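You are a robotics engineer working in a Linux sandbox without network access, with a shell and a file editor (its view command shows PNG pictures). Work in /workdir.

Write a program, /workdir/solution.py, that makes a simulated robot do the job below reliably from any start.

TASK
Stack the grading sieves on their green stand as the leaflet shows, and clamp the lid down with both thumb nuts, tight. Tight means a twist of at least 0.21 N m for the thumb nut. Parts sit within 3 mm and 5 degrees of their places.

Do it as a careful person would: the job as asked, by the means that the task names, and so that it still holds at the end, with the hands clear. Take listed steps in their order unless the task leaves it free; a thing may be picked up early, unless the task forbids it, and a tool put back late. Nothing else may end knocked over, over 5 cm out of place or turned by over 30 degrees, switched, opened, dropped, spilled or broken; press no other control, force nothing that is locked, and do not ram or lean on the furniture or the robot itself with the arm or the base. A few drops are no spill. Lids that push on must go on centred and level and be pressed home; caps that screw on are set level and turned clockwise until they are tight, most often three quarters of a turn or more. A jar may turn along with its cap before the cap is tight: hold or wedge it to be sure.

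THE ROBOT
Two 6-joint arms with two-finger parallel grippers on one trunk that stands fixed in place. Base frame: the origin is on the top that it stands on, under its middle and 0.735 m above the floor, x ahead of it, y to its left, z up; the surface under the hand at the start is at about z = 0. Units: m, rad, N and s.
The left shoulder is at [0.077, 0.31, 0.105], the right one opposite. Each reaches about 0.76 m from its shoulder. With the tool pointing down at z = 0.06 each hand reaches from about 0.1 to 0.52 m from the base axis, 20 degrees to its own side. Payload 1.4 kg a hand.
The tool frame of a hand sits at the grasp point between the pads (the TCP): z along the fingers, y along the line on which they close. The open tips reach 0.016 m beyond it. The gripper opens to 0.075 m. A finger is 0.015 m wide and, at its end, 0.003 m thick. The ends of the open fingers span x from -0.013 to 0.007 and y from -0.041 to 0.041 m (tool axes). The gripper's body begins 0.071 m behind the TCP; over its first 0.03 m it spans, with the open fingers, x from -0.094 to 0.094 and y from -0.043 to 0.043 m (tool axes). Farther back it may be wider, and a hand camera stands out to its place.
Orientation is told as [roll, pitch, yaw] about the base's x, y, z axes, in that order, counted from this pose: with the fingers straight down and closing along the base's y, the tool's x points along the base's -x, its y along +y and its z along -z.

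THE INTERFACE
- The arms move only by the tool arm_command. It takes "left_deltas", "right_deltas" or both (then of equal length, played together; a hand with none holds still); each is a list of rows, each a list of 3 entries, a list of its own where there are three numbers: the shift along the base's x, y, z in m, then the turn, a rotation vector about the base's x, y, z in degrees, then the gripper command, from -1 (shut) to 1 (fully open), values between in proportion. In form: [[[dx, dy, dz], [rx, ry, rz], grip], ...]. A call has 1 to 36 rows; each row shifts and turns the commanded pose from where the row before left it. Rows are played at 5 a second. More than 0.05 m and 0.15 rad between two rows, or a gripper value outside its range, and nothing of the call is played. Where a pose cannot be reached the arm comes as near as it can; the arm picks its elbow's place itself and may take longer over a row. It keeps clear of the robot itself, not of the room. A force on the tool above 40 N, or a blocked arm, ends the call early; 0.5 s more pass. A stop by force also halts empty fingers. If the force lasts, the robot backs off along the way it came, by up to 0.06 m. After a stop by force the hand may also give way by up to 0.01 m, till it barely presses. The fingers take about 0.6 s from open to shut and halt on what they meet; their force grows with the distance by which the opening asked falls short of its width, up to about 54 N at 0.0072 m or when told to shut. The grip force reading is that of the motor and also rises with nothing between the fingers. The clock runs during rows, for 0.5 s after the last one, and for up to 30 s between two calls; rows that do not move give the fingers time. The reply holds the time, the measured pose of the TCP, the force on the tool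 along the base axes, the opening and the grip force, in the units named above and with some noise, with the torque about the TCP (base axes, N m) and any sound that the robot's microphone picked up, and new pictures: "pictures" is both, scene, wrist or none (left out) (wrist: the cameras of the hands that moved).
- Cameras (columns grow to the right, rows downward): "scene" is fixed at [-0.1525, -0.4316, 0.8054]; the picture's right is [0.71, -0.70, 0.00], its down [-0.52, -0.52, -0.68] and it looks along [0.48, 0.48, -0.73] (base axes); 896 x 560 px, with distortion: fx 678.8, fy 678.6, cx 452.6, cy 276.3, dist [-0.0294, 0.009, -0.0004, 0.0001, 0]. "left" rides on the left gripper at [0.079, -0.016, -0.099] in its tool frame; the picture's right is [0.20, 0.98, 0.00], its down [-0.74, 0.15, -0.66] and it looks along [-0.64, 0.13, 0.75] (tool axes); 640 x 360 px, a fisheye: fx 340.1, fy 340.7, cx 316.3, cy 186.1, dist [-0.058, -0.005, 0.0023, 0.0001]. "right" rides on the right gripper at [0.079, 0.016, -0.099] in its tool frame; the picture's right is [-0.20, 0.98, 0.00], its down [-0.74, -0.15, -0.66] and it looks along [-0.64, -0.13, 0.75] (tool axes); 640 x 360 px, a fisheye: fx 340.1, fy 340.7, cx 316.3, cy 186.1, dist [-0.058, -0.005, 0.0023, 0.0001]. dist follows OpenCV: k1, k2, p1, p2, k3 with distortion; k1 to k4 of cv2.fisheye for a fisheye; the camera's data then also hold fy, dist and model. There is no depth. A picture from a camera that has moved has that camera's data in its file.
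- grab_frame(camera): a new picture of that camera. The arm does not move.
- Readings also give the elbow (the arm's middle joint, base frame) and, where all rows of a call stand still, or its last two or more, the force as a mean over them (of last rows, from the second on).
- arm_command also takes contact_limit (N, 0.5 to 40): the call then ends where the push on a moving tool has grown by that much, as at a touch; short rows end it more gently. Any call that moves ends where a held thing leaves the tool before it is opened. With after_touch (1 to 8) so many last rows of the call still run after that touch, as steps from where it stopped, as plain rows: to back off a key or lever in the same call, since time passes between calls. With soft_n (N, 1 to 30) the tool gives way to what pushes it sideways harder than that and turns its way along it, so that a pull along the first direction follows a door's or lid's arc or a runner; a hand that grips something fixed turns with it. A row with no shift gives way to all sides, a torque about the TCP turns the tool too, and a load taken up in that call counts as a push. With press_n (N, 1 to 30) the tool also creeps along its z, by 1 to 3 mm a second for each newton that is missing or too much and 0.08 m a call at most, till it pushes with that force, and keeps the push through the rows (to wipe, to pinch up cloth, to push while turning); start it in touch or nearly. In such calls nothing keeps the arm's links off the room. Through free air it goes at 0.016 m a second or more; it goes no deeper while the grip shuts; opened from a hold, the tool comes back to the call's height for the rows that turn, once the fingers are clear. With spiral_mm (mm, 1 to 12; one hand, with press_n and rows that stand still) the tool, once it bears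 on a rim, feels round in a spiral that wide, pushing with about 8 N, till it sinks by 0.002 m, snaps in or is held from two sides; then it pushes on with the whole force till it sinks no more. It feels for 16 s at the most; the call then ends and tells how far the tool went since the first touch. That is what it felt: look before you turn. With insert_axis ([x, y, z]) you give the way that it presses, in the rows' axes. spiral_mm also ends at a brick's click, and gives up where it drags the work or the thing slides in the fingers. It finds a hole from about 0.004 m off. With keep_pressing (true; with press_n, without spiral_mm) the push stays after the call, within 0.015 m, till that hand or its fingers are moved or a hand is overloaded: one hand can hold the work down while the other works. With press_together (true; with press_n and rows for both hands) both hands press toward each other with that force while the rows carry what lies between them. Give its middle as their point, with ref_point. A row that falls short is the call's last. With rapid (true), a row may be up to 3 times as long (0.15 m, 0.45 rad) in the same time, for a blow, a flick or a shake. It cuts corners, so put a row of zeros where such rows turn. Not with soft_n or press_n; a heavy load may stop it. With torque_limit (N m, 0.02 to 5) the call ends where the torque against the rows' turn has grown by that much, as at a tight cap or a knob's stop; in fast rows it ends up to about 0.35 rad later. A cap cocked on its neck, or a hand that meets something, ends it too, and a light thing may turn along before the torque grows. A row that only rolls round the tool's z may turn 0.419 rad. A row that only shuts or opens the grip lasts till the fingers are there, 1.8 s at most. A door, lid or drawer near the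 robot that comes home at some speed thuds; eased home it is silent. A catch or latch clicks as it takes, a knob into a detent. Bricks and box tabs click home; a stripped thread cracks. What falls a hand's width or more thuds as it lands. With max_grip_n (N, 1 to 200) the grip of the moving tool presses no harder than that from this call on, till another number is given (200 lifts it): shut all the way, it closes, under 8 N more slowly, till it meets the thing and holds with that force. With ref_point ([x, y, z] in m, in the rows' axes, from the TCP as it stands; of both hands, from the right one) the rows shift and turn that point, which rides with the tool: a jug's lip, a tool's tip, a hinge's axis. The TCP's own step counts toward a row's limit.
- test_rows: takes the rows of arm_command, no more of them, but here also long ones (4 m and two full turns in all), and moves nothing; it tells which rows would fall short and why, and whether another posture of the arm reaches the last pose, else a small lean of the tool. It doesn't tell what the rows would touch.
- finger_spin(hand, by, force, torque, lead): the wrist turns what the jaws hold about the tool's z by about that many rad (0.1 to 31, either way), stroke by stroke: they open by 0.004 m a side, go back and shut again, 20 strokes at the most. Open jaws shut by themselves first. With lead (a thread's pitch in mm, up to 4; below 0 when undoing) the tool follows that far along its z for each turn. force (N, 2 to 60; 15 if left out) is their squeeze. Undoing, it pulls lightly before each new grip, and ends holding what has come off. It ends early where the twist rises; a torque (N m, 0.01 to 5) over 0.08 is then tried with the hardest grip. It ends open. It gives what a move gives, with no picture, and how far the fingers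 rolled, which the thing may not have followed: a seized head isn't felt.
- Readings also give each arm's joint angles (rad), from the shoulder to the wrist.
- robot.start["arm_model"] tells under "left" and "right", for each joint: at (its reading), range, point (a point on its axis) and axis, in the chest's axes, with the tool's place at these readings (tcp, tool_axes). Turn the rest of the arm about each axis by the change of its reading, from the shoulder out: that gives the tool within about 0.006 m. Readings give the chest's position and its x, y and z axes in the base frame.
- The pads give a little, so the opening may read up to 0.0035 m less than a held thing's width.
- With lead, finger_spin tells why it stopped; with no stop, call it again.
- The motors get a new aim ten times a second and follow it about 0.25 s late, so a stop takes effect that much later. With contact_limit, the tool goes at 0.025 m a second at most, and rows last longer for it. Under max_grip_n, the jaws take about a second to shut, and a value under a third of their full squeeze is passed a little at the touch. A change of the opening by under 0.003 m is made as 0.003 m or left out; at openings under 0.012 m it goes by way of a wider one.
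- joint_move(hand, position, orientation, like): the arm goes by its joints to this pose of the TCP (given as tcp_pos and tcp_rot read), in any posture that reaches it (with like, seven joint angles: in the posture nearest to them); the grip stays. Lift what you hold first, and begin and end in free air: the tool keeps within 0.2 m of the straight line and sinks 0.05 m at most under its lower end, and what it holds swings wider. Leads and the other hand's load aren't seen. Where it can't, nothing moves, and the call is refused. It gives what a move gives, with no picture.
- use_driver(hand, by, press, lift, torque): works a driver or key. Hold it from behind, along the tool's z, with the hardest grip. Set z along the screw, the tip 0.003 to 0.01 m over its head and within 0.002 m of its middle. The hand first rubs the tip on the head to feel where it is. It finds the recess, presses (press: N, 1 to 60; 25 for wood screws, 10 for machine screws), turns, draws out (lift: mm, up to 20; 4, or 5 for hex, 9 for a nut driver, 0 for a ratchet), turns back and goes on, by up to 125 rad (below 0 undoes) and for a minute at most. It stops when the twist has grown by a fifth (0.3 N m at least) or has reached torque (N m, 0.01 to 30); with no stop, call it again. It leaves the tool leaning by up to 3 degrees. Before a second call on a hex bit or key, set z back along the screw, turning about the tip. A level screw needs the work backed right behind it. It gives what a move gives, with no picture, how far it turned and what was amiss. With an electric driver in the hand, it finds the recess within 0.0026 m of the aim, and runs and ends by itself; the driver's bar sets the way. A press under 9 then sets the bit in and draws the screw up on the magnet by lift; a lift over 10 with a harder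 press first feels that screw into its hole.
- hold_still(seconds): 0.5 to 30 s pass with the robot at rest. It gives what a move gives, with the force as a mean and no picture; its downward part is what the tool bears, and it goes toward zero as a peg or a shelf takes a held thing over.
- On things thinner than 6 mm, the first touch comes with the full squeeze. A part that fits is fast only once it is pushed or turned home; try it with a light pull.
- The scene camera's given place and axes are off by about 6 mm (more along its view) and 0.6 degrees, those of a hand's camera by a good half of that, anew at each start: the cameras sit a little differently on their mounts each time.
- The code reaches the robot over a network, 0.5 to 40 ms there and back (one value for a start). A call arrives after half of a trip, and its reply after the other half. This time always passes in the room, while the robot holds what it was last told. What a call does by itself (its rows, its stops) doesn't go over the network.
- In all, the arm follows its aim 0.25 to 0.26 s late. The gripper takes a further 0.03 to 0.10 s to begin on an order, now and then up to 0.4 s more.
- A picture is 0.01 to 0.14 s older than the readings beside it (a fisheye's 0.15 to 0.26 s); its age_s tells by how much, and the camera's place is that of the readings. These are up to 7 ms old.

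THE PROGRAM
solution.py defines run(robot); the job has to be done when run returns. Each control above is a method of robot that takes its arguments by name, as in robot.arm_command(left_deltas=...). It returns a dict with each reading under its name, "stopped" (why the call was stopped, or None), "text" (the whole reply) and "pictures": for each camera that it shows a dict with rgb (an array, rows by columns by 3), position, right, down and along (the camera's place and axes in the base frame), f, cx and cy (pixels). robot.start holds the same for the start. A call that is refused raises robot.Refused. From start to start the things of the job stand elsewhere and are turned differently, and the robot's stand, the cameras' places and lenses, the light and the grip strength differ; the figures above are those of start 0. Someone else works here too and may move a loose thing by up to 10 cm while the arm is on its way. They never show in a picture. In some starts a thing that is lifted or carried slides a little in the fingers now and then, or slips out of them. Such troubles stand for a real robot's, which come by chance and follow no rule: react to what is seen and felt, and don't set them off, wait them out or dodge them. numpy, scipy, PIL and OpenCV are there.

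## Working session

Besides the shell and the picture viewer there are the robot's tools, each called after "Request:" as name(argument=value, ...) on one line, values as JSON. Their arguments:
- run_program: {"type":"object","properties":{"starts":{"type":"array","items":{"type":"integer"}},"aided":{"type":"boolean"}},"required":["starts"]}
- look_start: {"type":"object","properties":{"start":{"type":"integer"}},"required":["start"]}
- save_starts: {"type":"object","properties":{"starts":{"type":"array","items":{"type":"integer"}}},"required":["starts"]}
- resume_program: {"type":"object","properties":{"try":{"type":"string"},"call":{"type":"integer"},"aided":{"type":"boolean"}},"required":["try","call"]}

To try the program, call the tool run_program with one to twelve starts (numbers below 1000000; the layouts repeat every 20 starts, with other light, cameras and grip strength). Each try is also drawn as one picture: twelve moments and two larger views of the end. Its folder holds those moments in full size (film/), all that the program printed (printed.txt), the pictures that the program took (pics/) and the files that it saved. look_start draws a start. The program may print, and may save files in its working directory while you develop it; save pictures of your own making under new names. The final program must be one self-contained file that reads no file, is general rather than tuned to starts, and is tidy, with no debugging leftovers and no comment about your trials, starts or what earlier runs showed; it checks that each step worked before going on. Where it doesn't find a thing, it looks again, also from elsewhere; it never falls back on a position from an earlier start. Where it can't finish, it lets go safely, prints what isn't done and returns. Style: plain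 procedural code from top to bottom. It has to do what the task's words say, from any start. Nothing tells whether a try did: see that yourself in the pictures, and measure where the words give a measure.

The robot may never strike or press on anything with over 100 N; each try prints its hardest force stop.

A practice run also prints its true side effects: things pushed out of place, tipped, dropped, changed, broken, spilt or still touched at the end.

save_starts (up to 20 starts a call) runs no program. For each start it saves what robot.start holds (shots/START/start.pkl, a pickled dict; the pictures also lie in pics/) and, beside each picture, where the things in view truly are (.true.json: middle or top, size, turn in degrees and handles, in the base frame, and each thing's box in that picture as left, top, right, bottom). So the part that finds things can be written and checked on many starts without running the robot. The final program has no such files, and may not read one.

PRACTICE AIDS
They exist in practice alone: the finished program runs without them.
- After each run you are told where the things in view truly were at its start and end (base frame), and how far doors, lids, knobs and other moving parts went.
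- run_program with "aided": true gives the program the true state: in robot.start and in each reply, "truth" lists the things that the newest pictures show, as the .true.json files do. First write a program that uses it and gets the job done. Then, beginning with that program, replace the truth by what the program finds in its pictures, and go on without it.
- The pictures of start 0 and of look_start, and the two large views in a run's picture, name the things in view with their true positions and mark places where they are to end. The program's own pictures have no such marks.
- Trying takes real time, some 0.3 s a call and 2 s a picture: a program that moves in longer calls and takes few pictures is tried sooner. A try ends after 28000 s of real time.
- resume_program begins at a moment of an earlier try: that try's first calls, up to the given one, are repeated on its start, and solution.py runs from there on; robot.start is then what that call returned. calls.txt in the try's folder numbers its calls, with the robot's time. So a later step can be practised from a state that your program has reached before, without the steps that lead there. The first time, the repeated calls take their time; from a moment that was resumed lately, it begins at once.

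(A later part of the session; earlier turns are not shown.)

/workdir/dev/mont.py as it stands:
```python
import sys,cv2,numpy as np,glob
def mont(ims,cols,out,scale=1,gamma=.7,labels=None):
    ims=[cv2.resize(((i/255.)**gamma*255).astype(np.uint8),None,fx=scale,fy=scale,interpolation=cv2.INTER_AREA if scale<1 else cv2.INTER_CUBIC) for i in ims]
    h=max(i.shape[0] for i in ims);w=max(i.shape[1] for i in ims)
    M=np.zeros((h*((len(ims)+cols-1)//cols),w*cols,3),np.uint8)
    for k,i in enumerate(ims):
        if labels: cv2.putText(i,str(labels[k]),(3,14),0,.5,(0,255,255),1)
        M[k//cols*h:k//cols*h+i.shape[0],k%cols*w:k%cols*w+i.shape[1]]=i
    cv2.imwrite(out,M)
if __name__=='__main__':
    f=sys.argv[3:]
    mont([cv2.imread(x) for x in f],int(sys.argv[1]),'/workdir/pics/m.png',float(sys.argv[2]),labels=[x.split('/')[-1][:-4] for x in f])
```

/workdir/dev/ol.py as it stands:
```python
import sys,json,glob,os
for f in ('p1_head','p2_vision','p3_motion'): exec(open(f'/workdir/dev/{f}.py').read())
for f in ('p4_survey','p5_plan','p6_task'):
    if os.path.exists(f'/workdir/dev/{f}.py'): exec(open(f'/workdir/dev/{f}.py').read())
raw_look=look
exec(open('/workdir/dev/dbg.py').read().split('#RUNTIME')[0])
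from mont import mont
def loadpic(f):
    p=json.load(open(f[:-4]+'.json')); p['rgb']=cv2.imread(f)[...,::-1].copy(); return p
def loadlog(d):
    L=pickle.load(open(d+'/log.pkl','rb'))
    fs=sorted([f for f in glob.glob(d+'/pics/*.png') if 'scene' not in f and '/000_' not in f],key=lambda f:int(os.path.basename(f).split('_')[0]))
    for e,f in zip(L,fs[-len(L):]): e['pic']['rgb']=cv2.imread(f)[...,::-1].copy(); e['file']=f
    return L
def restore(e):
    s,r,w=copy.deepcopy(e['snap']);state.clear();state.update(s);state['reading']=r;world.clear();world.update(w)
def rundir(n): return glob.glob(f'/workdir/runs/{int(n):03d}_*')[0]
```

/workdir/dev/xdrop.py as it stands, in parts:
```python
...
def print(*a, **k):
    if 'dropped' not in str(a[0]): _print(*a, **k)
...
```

View /workdir/runs/031_start402/film.png

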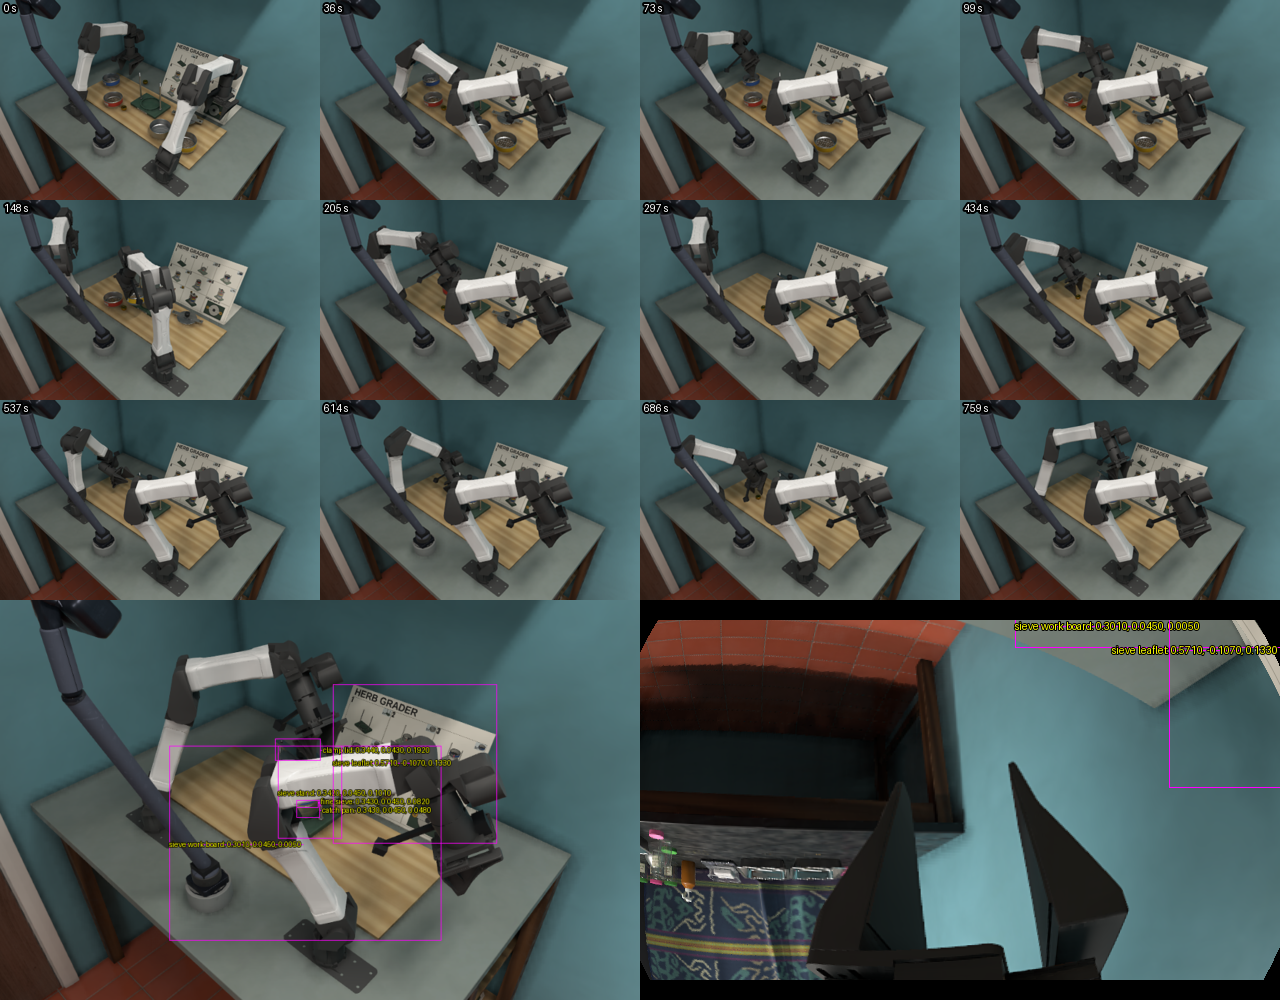

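```bash
cd /workdir/dev && python3 - <<'E'
exec(open('/workdir/dev/ol.py').read())
L=loadlog('/workdir/runs/031_start402')
for i,e in enumerate(L):
    if i>55:
        t=[x for x in e['truth'] or [] if 'lid' in x['name']]
        if t: print(i,e['ncall'],t[0]['centre'],t[0].get('tilt'),end=' | ')
E
echo; cd ..; grep -v "   nut \|   sieve \|   lid lid\|>> find\|>> look_at\|>> study\|h/miss\|  lower" runs/031_start402/trace.txt | sed -n '/c3[23][0-9] /,/c39[0-9]/p' | sed 's/ sd \[[^]]*\]//; s/ok d.*|/|/' | cut -c1-170 | head -40
```

```text
56 290 [0.341, 0.045, 0.183] 0 | 57 293 [0.341, 0.045, 0.183] 0 | 58 306 [0.341, 0.045, 0.183] 0 | 59 311 [0.341, 0.045, 0.183] 0 | 60 313 [0.341, 0.045, 0.183] 0 | 61 316 [0.341, 0.045, 0.183] 0 | 62 322 [0.341, 0.045, 0.183] 0 | 63 329 [0.341, 0.045, 0.183] 0 | 64 332 [0.341, 0.045, 0.183] 0 | 65 335 [0.341, 0.045, 0.183] 0 | 66 338 [0.341, 0.045, 0.183] 0 | 67 350 [0.341, 0.045, 0.183] 0 | 68 352 [0.341, 0.045, 0.183] 0 | 69 354 [0.341, 0.045, 0.183] 0 | 70 357 [0.341, 0.045, 0.183] 0 | 71 370 [0.344, 0.044, 0.192] 10 | 72 372 [0.344, 0.044, 0.192] 10 | 73 374 [0.344, 0.044, 0.192] 10 | 74 377 [0.344, 0.044, 0.192] 10 | 75 390 [0.344, 0.042, 0.193] 12 | 76 392 [0.344, 0.043, 0.192] 9 | 77 405 [0.344, 0.043, 0.192] 9 | 78 407 [0.344, 0.043, 0.192] 9 | 79 410 [0.344, 0.043, 0.192] 9 | 80 418 [0.344, 0.043, 0.192] 9 | 81 424 [0.344, 0.043, 0.192] 9 | 82 426 [0.344, 0.043, 0.192] 9 | 83 429 [0.344, 0.043, 0.192] 9 | 84 434 [0.344, 0.043, 0.192] 9 | 85 437 [0.344, 0.043, 0.192] 9 | 86 441 [0.344, 0.043, 0.192] 9 | 87 452 [0.344, 0.043, 0.192] 9 | 88 455 [0.344, 0.043, 0.192] 9 | 
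   look62 c322 l | first nut [318.1 334.7  64.5] tilt 2.5
   SOUND 325 heard: thud
>> recover c325 t537.5
>> start_nut c325 t537.5 first nut
   look63 c329 l ok d [-0.2  0.   0.9] [-0.1  0.  -0. ] board:105/1.00 plate:71/0.66 seat:13/0.62 rods:40/0.97 tips:6/1.00 pan:22/0.91 fine:38/0.74 medium:38/0.82 coarse:
   look64 c332 l ok d [-0.3  0.7  0.2] [ 0.1 -0.1 -0. ] board:85/0.99 plate:65/0.83 seat:14/0.64 rods:29/1.00 pan:23/0.70 fine:42/0.86 medium:41/0.90
   plan first nut {rating: 0.37, hand: left, grip: [-1.9 -1.1 22.4]<yaw 30 tilt 154>, axes: <yaw -48 tilt 154>, rod: -1, last: -82.99}
>> pick c332 t554.7 first nut
   look65 c335 l | first nut [338.4 151.7  17.4] tilt 38.5
   look66 c338 l | first nut [339.3 152.1  16.9] tilt 37.1
   SOUND 341 left hand out of reach, approached as far as the arm can: row 1 (row 1: joint 6 at its end (1 is at the shoulder); short by 0.004 m and 0.017 rad)
   SOUND 343 left hand out of reach, approached as far as the arm can: row 1 (row 1: joint 6 at its end (1 is at the shoulder); short by 0.005 m and 0.017 rad)
   SOUND 345 left hand out of reach, approached as far as the arm can: row 1 (row 1: joint 6 at its end (1 is at the shoulder); short by 0.006 m and 0.017 rad)
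   SOUND 347 left hand out of reach, approached as far as the arm can: row 1 (row 1: joint 6 at its end (1 is at the shoulder); short by 0.005 m and 0.017 rad)
Trying again: the hand met something on its way to the first nut.
>> recover c347 t582.1
>> start_nut c348 t583.4 first nut
   look67 c350 l ok d [ 0.1  0.4 -0.1] [ 0.  -0.   0.1] board:107/0.97 plate:88/0.78 seat:20/0.85 rods:50/0.92 tips:12/1.00 pan:36/0.92 fine:49/0.88 medium:32/0.91 coarse
   look68 c352 l ok d [ 0.  -0.6  0.4] [ 0. -0. -0.] board:78/1.00 plate:51/0.78 seat:20/0.70 rods:28/0.86 pan:36/0.89 fine:58/0.84 medium:57/0.82
   plan first nut {rating: 0.31, hand: left, grip: [-1.9 -1.1 22.4]<yaw 30 tilt 154>, axes: <yaw -43 tilt 154>, rod: -1, last: -82.99}
   relay first nut {rating: 1.20, hand: left, grip: [-1.9 -0.5 22.7]<yaw -165 tilt 180>, pose: [272.3 234.4   9. ]<yaw 28 tilt 0>}
>> pick c352 t598.1 first nut
   look69 c354 l | first nut [334.4 153.5  16. ] tilt 41.7
   look70 c357 l | first nut [336.6 154.7  14.1] tilt 34.6
Trying again: the hand met something on its way to the first nut.
>> recover c366 t616.2
>> start_nut c367 t617.7 first nut
   look71 c370 l ok d [-0.8 -0.1 -0.3] [ 0.1  0.1 -0.1] board:94/0.96 plate:89/0.93 seat:20/0.80 rods:77/0.92 tips:16/0.94 pan:36/0.92 fine:51/0.88 medium:45/0.89 coarse:
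   look72 c372 l ok d [ 0.4 -0.   0.3] [-0. -0.  0.] board:80/0.96 plate:54/0.80 seat:20/0.65 rods:30/0.80 pan:36/0.89 fine:59/0.88 medium:57/0.86
   plan first nut {rating: -0.05, hand: left, grip: [-3.4  0.  21.8]<yaw -0 tilt 146>, axes: <yaw -8 tilt 146>, rod: -1, last: -97.99}
   relay first nut {rating: 1.04, hand: left, grip: [-1.9  0.5 22.7]<yaw 165 tilt 180>, pose: [272.3 234.4   9. ]<yaw 58 tilt 0>}
>> pick c372 t631.2 first nut
   look73 c374 l | first nut [342.1 146.2  13.3] tilt 47.7
   look74 c377 l | first nut [338.8 150.4  13.2] tilt 36.8
   look75 c390 l | first nut [335.7 155.5  68.7] tilt 35.7
```

```bash
cd /workdir/dev && wc -l p*.py && cat p6_task.py
```

```text
   231 p1_head.py
   389 p2_old.py
   433 p2_vision.py
   280 p3_motion.py
   247 p4_survey.py
    80 p5_old.py
   175 p5_plan.py
   477 p6_task.py
  2312 total


# ---------------------------------------------------------------- looking for things

def scene_picture():
    return call("grab_frame", camera="scene")["pictures"]["scene"]


def look_at(point, distance):
    """Brings a wrist camera to a view of the point. Returns the hand and the view, or None if there is no such view."""
    plan = plan_view(point, distance)
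    if plan["rating"] < 0:
        return None
    park(other_hand(plan["hand"]))
    travel(plan["hand"], plan["pose"], 0.075)
    return {**look(plan["hand"]), "hand": plan["hand"]}


def learn_the_place(start):
    """Finds the stand, the leaflet and what else the first picture shows, and parks the arms."""
    for hand in SIDE:
        state["mount"][hand] = find_mount(hand, camera(start["pictures"][hand]))
        rise(hand)
    picture = start["pictures"]["scene"]
    for turn in (0.0, 0.6, -0.6, None):
        if find_fixture(camera(picture)):
            break
        if turn is None:
            raise Mishap("the stand is not to be seen")
        for hand in SIDE:
            aside = parking_joints(hand) + [turn * SIDE[hand], 0, 0, 0, 0, 0]
            play(hand, joint_path(hand, [joints_for(hand, state["aim"][hand]), aside]))
        picture = scene_picture()
    find_leaflet(scene_view(picture))
    survey(scene_view(picture))


def find(name):
    """Looks for a thing, from one place after another, until its pose is known."""
    if name in world["things"]:
        return
    survey(scene_view(scene_picture()))
    board = world["board"]
    hint = state["hints"].get(name, board[0])
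    points = [board[0] + board[1] @ [x, y, 0] for x, y in product((-0.08, 0.13), (-0.4, -0.2, 0.0, 0.2, 0.4))]
    points += [board[0] + board[1] @ [x, y, 0] for x, y in ((0, -0.6), (0, 0.55), (-0.2, -0.1), (0.3, 0.35), (0.3, -0.45))]
    likely = [hint] if name in state["hints"] else [board[0] + board[1] @ [-0.02, y, 0] for y in (-0.29, 0.29)]
    for point in likely + sorted(points, key=lambda p: np.linalg.norm(p - hint)):
        if name in world["things"]:
            return
        view = look_at(at_height(point, 0.02), 0.3)
        if view:
            survey(view)
    if name not in world["things"]:
        state["trust"] = dict.fromkeys(state["trust"], 0)
        for nut in set(NUTS) - set(world["rods"].values()):
            world["things"].pop(nut, None)
        raise Mishap(f"the {name} is nowhere to be seen")


def forget(name, where):
    state["hints"][name] = at_height(where, 0)
    world["things"].pop(name, None)


def locate(hand, name, shift):
    """Takes a new look at a lying thing that is about that far from where it was believed to be."""
    old = world["things"][name]
    level = old[0][2] < 0.012 and tilt_of(old[1]) < 5 and abs(box_gap(old[0][None], world["board"], BOARD_HALF, 1)[0]) > 0.02
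    height, tilt = (0.0007, 0.02) if level else (0.003, 0.1)
    view = look(hand, {name: [shift, shift, height, tilt, tilt, 12 * shift * (name == "lid")]})
    pose = view["poses"][name]
    mistaken = name in ORDER and band_name(view, pose) not in (name, None)
    if name in NUTS and shift > 0.004:
        mistaken = fit_nut(view, name, middle_of(pose))[2][1][:, 2] @ pose[1][:, 2] < 0.9
    if mistaken or not view["located"] or agreement(view, [name])[1] < 0.55:
        forget(name, old[0])
        survey(view)
        raise Mishap(f"the {name} is not where it was")
    world["things"][name] = pose
    return pose


def study_nut(name):
    """Finds out from close by how a nut lies."""
    middle = middle_of(world["things"][name])
    view = look_at(middle, 0.19)
    if view:
        forget(name, middle)
        find_nuts(view)
        if name not in world["things"] or np.linalg.norm(middle_of(world["things"][name]) - middle) > 0.05:
            raise Mishap(f"the {name} is not where it was")


# ---------------------------------------------------------------- taking, carrying and placing

def gripping(hand, name):
    return WIDTH[name][0] <= opening(hand) <= WIDTH[name][1]


def held_pose(hand):
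    return compose(true_pose(hand), state["held"][hand][1])


def check_hold(hand):
    """Makes sure that the hand still holds its load, and sees how that sits in the fingers."""
    name = state["held"][hand][0]
    for shift, turn in ((0.002, 0.04), (0.007, 0.2)) if gripping(hand, name) else ():
        view = look(hand, {name: [shift] * 3 + [turn, turn, turn * (name == "lid")]})
        if agreement(view, [name])[1] > 0.55:
            state["held"][hand] = name, compose(invert(view["tool"]), view["poses"][name])
            return
    raise Mishap(f"the {name} has slipped")


def pick(name, plan):
    hand, grip = plan["hand"], plan["grip"]
    park(other_hand(hand))
    travel(hand, shifted(compose(world["things"][name], grip), UP * 0.06), OPEN[name])
    above = shifted(compose(locate(hand, name, 0.006), grip), UP * 0.025)
    slide(hand, above)
    settle(hand, above, 0.0015)
    tool = compose(locate(hand, name, 0.002), grip)
    slide(hand, tool, 0.008)
    if settle(hand, tool) > 0.003:
        forget(name, tool[0])
        raise Mishap(f"the hand met something on its way to the {name}")
    play(hand, [0])
    if not gripping(hand, name):
        forget(name, tool[0])
        raise Mishap(f"the fingers missed the {name}")
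    state["held"][hand] = name, compose(invert(true_pose(hand)), world["things"].pop(name))
    slide(hand, shifted(tool, UP * 0.06))
    check_hold(hand)


def tool_for(hand, target, axes, height=0.0):
    """The tool's pose, with about these axes, that holds the load so high above the target."""
    name, held = state["held"][hand]
    R = turn_onto(axes @ held[1][:, 2], target[1][:, 2]) @ axes
    if name == "lid":
        R = rz(np.radians((yaw_of(target[1]) - yaw_of(R @ held[1]) + 90) % 180 - 90)) @ R
    return target[0] + UP * height - R @ held[0], R


def steer(hand, target, axes, drop, gain):
    """Lowers the aim by that much and corrects the load's place over the target. Returns its height and its miss."""
    p, R = state["aim"][hand]
    miss = at_height(target[0] - held_pose(hand)[0], 0)
    turn = difference(tool_for(hand, target, axes), true_pose(hand))[3:]
    play(hand, [(p + gain * miss - UP * drop, rot(0.5 * gain * turn) @ R)], rest=1)
    offset = held_pose(hand)[0] - target[0]
    return offset[2], np.hypot(offset[0], offset[1])


def sag_of(hand):
    """How far the hand hangs below its aim."""
    return state["aim"][hand][0][2] - read_pose(hand)[0][2]


def lower(hand, target, axes, entry):
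    """Lowers the load until it presses on something; it is free till `entry` above the target. Returns the free sag."""
    height, miss = held_pose(hand)[0][2] - target[0][2], 1
    for _ in range(12):
        if height < entry + 0.003 and miss < 0.0005:
            break
        height, miss = steer(hand, target, axes, np.clip(height - entry - 0.0018, 0, 0.003), 0.7)
    sag = sag_of(hand)
    for _ in range(int(height / 0.003) + 7):
        part_way_in = 0.002 < steer(hand, target, axes, 0.003, 0.3)[0] < entry - 0.001
        if sag - sag_of(hand) > (0.009 if part_way_in else 0.0055):
            break
    return sag


def rim_height(name):
    """How deep a round part or the lid sinks into what is under it."""
    return SEAT_TOP - SEAT_FLOOR if name == "pan" else SIEVE_HEIGHT - SIEVE_PITCH


def seated(name, pose, target):
    miss = pose[0] - target[0]
    highest = 0.0022 if name in NUTS else rim_height(name) - 0.0025 - RIM_RADIUS * np.radians(tilt_of(pose[1]))
    return np.hypot(miss[0], miss[1]) < 0.0065 and -0.005 < miss[2] < highest and tilt_of(pose[1]) < 4


def insert(hand, target, axes, entry):
    """Lowers the load into its place, whose rim is `entry` higher. Returns the free sag.

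    The camera tells distances less well than directions. Where the load stays on the rim, the height that it seems
    to have shows how far that estimate is off, and the next try is shifted accordingly.
    """
    name, offsets, slants = state["held"][hand][0], list(product(np.arange(-5, 6) * 0.0011, (0, 0.0011, -0.0011))), []
    for _ in range(9):
        expected = np.clip(0.8 * np.median(slants), -0.0045, 0.0045) if slants else 0
        offsets.sort(key=lambda offset: np.hypot(offset[0] - expected, 1.9 * offset[1]))
        slide(hand, tool_for(hand, target, axes, entry + 0.012), 0.008)
        settle(hand, tool_for(hand, target, axes, entry + 0.012), 0.0015, 2)
        check_hold(hand)
        sight = target[0] + entry * UP - compose(tool_for(hand, target, axes, entry), state["mount"][hand])[0]
        ahead = unit(at_height(sight, 0))
        note("offset", np.round(np.array(offsets[0]) * 1e3, 1), round(expected * 1e3, 1))
        sag = lower(hand, shifted(target, np.array([ahead, np.cross(UP, ahead)]).T @ offsets.pop(0)), axes, entry)
        check_hold(hand)
        if seated(name, held_pose(hand), target):
            return sag
        slants.append((held_pose(hand)[0][2] - target[0][2] - entry) * (sight @ ahead) / sight[2])
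    raise Mishap(f"the {name} does not go into its place")


def let_go(hand, gap, sag):
    """Takes the push off and opens the fingers."""
    name, pose = state["held"][hand][0], held_pose(hand)
    play(hand, [shifted(state["aim"][hand], UP * (sag - sag_of(hand))), None, gap])
    state["held"][hand], world["things"][name] = None, pose


def withdraw(hand, height=0.04):
    """Lifts the hand out of where it is, if the arm can."""
    goal = shifted(true_pose(hand), UP * height)
    if goal[0][2] < 0.3 and arm_room(hand, as_read(hand, goal)) > -0.1:
        slide(hand, goal)


def put_down(hand, pose=None):
    """Lays the load on a free spot of the board."""
    name, held = state["held"][hand]
    pose = pose or plan_put_down(hand, name, invert(held), free_spots(name)[:20]).get("pose")
    if not pose:
        raise Mishap(f"there is no room to put the {name} down")
    axes = pose[1] @ held[1].T
    travel(hand, tool_for(hand, pose, axes, 0.06))
    check_hold(hand)
    slide(hand, tool_for(hand, pose, axes, 0.015))
    let_go(hand, OPEN[name], lower(hand, pose, axes, 0.003))
    withdraw(hand, 0.06)


def fetch(name):
    """Takes a thing with a grip in which it can be brought to its place. Returns the plan."""
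    for _ in range(5):
        find(name)
        if name in NUTS:
            study_nut(name)
        plan = plan_for(name, world["things"][name])
        note("plan", name, plan)
        if plan["rating"] > FEASIBLE:
            pick(name, plan)
            return plan
        plan = plan_relay(name, world["things"][name])
        note("relay", name, plan)
        if plan["rating"] < 0:
            forget(name, world["things"][name][0])
            break
        pick(name, plan)
        put_down(plan["hand"], plan["pose"])
    raise Mishap(f"no hand can take the {name} as it lies")


def stack(name):
    """Sets a round part or the lid on the stack."""
    plan, seat = fetch(name), next_seat()
    hand, axes = plan["hand"], plan["axes"]
    way = way_in(tool_for(hand, seat, axes))
    travel(hand, way[3 if name == "lid" else 4])
    check_hold(hand)
    slide(hand, tool_for(hand, seat, axes, 0.034))
    check_hold(hand)
    entry = ROD_TOP - BAR_LOW - seat[0][2] if name == "lid" else rim_height(name)
    let_go(hand, 0.045 if name == "lid" else 0.02, insert(hand, seat, axes, entry))
    withdraw(hand, 0.035)
    pose = locate(hand, name, 0.002)
    if not seated(name, pose, seat):
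        raise Mishap(f"the {name} sits askew")
    world["things"][name] = at_height(pose[0], seat[0][2]), turn_onto(pose[1][:, 2], UP) @ pose[1]
    world["stack"].append(name)


# ---------------------------------------------------------------- the nuts

def start_nut(name):
    """Sets a nut on a free rod and gives it its first turn."""
    plan = fetch(name)
    hand, axes, k = plan["hand"], plan["axes"], plan["rod"]
    target = on_rod(k, THREAD_START)
    travel(hand, tool_for(hand, target, axes, 0.03))
    check_hold(hand)
    sag = insert(hand, target, axes, ROD_TOP - THREAD_START)
    lead = difference(state["aim"][hand], as_read(hand, tool_for(hand, target, axes)))[2]
    turns = np.radians(np.linspace(0, plan["last"] - yaw_of(-axes), 14)[1:])
    play(hand, [shifted(as_read(hand, tool_for(hand, target, rz(turn) @ axes)), UP * lead) for turn in turns])
    let_go(hand, OPEN[name], sag)
    world["things"][name] = target
    nut_height(hand, name)
    world["rods"][k] = name


def nut_height(hand, name):
    """Looks how far down its rod a nut is."""
    old = world["things"][name]
    view = look(hand, {name: [0.001, 0.001, 0.002, 0, 0, 0]})
    pose = view["poses"][name]
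    on_thread = np.linalg.norm((pose[0] - old[0])[:2]) < 0.003 and pose[0][2] < THREAD_START + 0.002
    if agreement(view, [name])[1] < 0.42 or not on_thread:
        forget(name, old[0])
        world["rods"] = {k: other for k, other in world["rods"].items() if other != name}
        raise Mishap(f"the {name} is not on its rod")
    world["things"][name] = at_height(old[0], pose[0][2]), old[1]
    return pose[0][2]


def round_nut(name, yaw):
    return compose(world["things"][name], grip_on(name, yaw, NUT_LEAN))


def swing(work, a, b, press=0.0):
    """Rows that turn the tool about a nut's axis from one yaw to another."""
    yaws = a + (b - a) * eased(int(abs(a - b) / 16) + 1)
    return [shifted(as_read(work["hand"], round_nut(work["nut"], yaw)), work["lead"] - UP * press) for yaw in yaws]


def twist(hand):
    return state["reading"][hand + "_wrist_torque"][2]


def reach_nut(k):
    """Brings the open fingers round the nut on rod k, ready for a stroke.

    Returns what the strokes need: hand, nut, first and last yaw, the aim's lead, and the twist read in an empty stroke.
    """
    name = world["rods"][k]
    ranges = {hand: stroke_range(hand, k) for hand in SIDE}
    hand = max(SIDE, key=lambda hand: ranges[hand][0] - ranges[hand][1] + 30 * (hand == "left"))
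    first, last, entry = ranges[hand]
    if first - last < 25:
        raise Mishap(f"no hand can turn the {name}")
    work = {"hand": hand, "nut": name, "first": first, "last": last, "lead": np.zeros(3)}
    work.update(state["sweeps"].get((hand, k), {}))
    park(other_hand(hand))
    if np.linalg.norm(true_pose(hand)[0] - round_nut(name, entry)[0]) > 0.02:
        travel(hand, shifted(round_nut(name, entry), UP * 0.033), OPEN[name])
        nut_height(hand, name)
        slide(hand, shifted(round_nut(name, entry), UP * 0.004), 0.008)
    play(hand, [OPEN[name]] + swing(work, yaw_of(-true_pose(hand)[1]), first, -0.004), rapid=True)
    if "idle" not in work:
        yaws, leads, twists = np.linspace(first, last, 4), [], []
        for before, yaw in zip(np.r_[first, yaws], yaws):
            play(hand, swing(work, before, yaw, -0.003), rest=3, rapid=True)
            twists.append(twist(hand))
            leads.append(state["aim"][hand][0] - read_pose(hand)[0])
            nut_height(hand, name)
        state["sweeps"][hand, k] = {"lead": UP * np.mean(leads, 0), "idle": np.mean(twists[1:])}
        work.update(state["sweeps"][hand, k])
        note("sweep", np.round(np.array(leads) * 1e3, 1).tolist(), twists)
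        play(hand, swing(work, last, first), rest=1, rapid=True)
    return work


def run_down(k, room):
    """Spins the nut on rod k down, with a light grip, until it is only that far above the lid's bar."""
    goal, height, stalls = world["things"]["lid"][0][2] + BAR_TOP + room, world["things"][world["rods"][k]][0][2], 0
    if height < goal + 0.0006:
        return
    work = reach_nut(k)
    hand, name, first, last = work["hand"], work["nut"], work["first"], work["last"]
    per_stroke = PITCH * (first - last) / 360
    while height > goal + per_stroke:
        strokes = min(int((height - goal) / per_stroke), 4)
        for _ in range(strokes):
            forth = swing(work, first, last, 0.006 * (height > THREAD_START - 0.001))
            play(hand, [2 * NUT_RADIUS - 0.003] + forth + [None, OPEN[name] - 0.004] + swing(work, last, first), rapid=True)
        before, height = height, nut_height(hand, name)
        note("run", name, strokes, round(height * 1e3, 2), "lag", np.round((true_pose(hand)[0] - round_nut(name, first)[0]) * 1e3, 1))
        if height > before - 0.3 * strokes * per_stroke:
            stalls += 1
            if height < goal + 0.0015:
                break
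            if stalls > 2:
                raise Mishap(f"the {name} does not run down")


def tighten(k):
    """Turns the nut on rod k until it takes the full twist. Returns the degrees that the hand turned for that."""
    work = reach_nut(k)
    hand, name, first, last = work["hand"], work["nut"], work["first"], work["last"]
    turned = 0
    for _ in range(12):
        play(hand, swing(work, first, first) + [None, 0])
        yaw, twists = first, [0, 0]
        while yaw > last + 4 and sorted(twists)[-2] < TWIST:
            step = min(5 if max(twists[-2:]) > 0.2 else 12, yaw - last)
            play(hand, swing(work, yaw, yaw - step), rest=3)
            yaw -= step
            twists.append(twist(hand) - work["idle"])
        note("tighten", name, np.round(twists, 2), opening(hand))
        turned += first - yaw
        play(hand, [OPEN[name]])
        if sorted(twists)[-2] >= TWIST:
            withdraw(hand, 0.03)
            return turned
        play(hand, swing(work, yaw, first), rapid=True)
    raise Mishap(f"the {name} does not get tight")


def clamp():
    """Puts both nuts on, runs them down and tightens them in turn; one nut that bore alone would tip the lid."""
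    for name, room in zip(NUTS + NUTS[:1], (0.002, 0.0005, 0.0002)):
        if name not in world["rods"].values():
            start_nut(name)
        run_down(next(k for k, other in world["rods"].items() if other == name), room)
    turned = []
    for k in list(world["rods"]) * 4:
        turned.append(tighten(k))
        if len(turned) > 2 and turned[-1] <= 40:
            return
    raise Mishap("the nuts do not stay tight")


# ---------------------------------------------------------------- the job

def recover():
    """Frees the hands after a mishap."""
    for hand in SIDE:
        if state["held"][hand] and not gripping(hand, state["held"][hand][0]):
            forget(state["held"][hand][0], held_pose(hand)[0])
            state["held"][hand] = None
        if not state["held"][hand] and opening(hand) < 0.04:
            play(hand, [opening(hand) + 0.018])
        if clearance(hand, [true_pose(hand)], opening(hand), state["held"][hand])[0] < 0.012:
            withdraw(hand)
        if state["held"][hand]:
            put_down(hand)


def keep_trying(step, *arguments):
    state["mishaps"] = 0
    while True:
        try:
            if state["mishaps"]:
                recover()
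            return step(*arguments)
        except Mishap as mishap:
            state["mishaps"] += 1
            if state["mishaps"] > 12:
                raise
            print(f"Trying again: {mishap}.")


def give_up(mishap):
    """Lays down what the hands hold, takes them away, and tells what is left to do."""
    for step, *arguments in [(recover,)] + [(park, hand) for hand in SIDE]:
        try:
            step(*arguments)
        except Mishap as further:
            print(f"Could not clear the hands: {further}.")
    left = [f"stack the {name}" for name in ORDER + ("lid",) if name not in world["stack"]]
    print(f"Stopped because {mishap}. Not done: {', '.join(left + ['clamp the lid with both nuts'])}.")


def run(robot):
    begin(robot)
    try:
        learn_the_place(robot.start)
    except Mishap as mishap:
        print(f"Nothing is done because {mishap}.")
        return
    try:
        for name in ORDER + ("lid",):
            keep_trying(find, name)
        for name in ORDER + ("lid",):
            keep_trying(stack, name)
        keep_trying(clamp)
        for hand in SIDE:
            keep_trying(park, hand)
        print("The grader is stacked and both nuts are tight.")
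    except Mishap as mishap:
        give_up(mishap)
```

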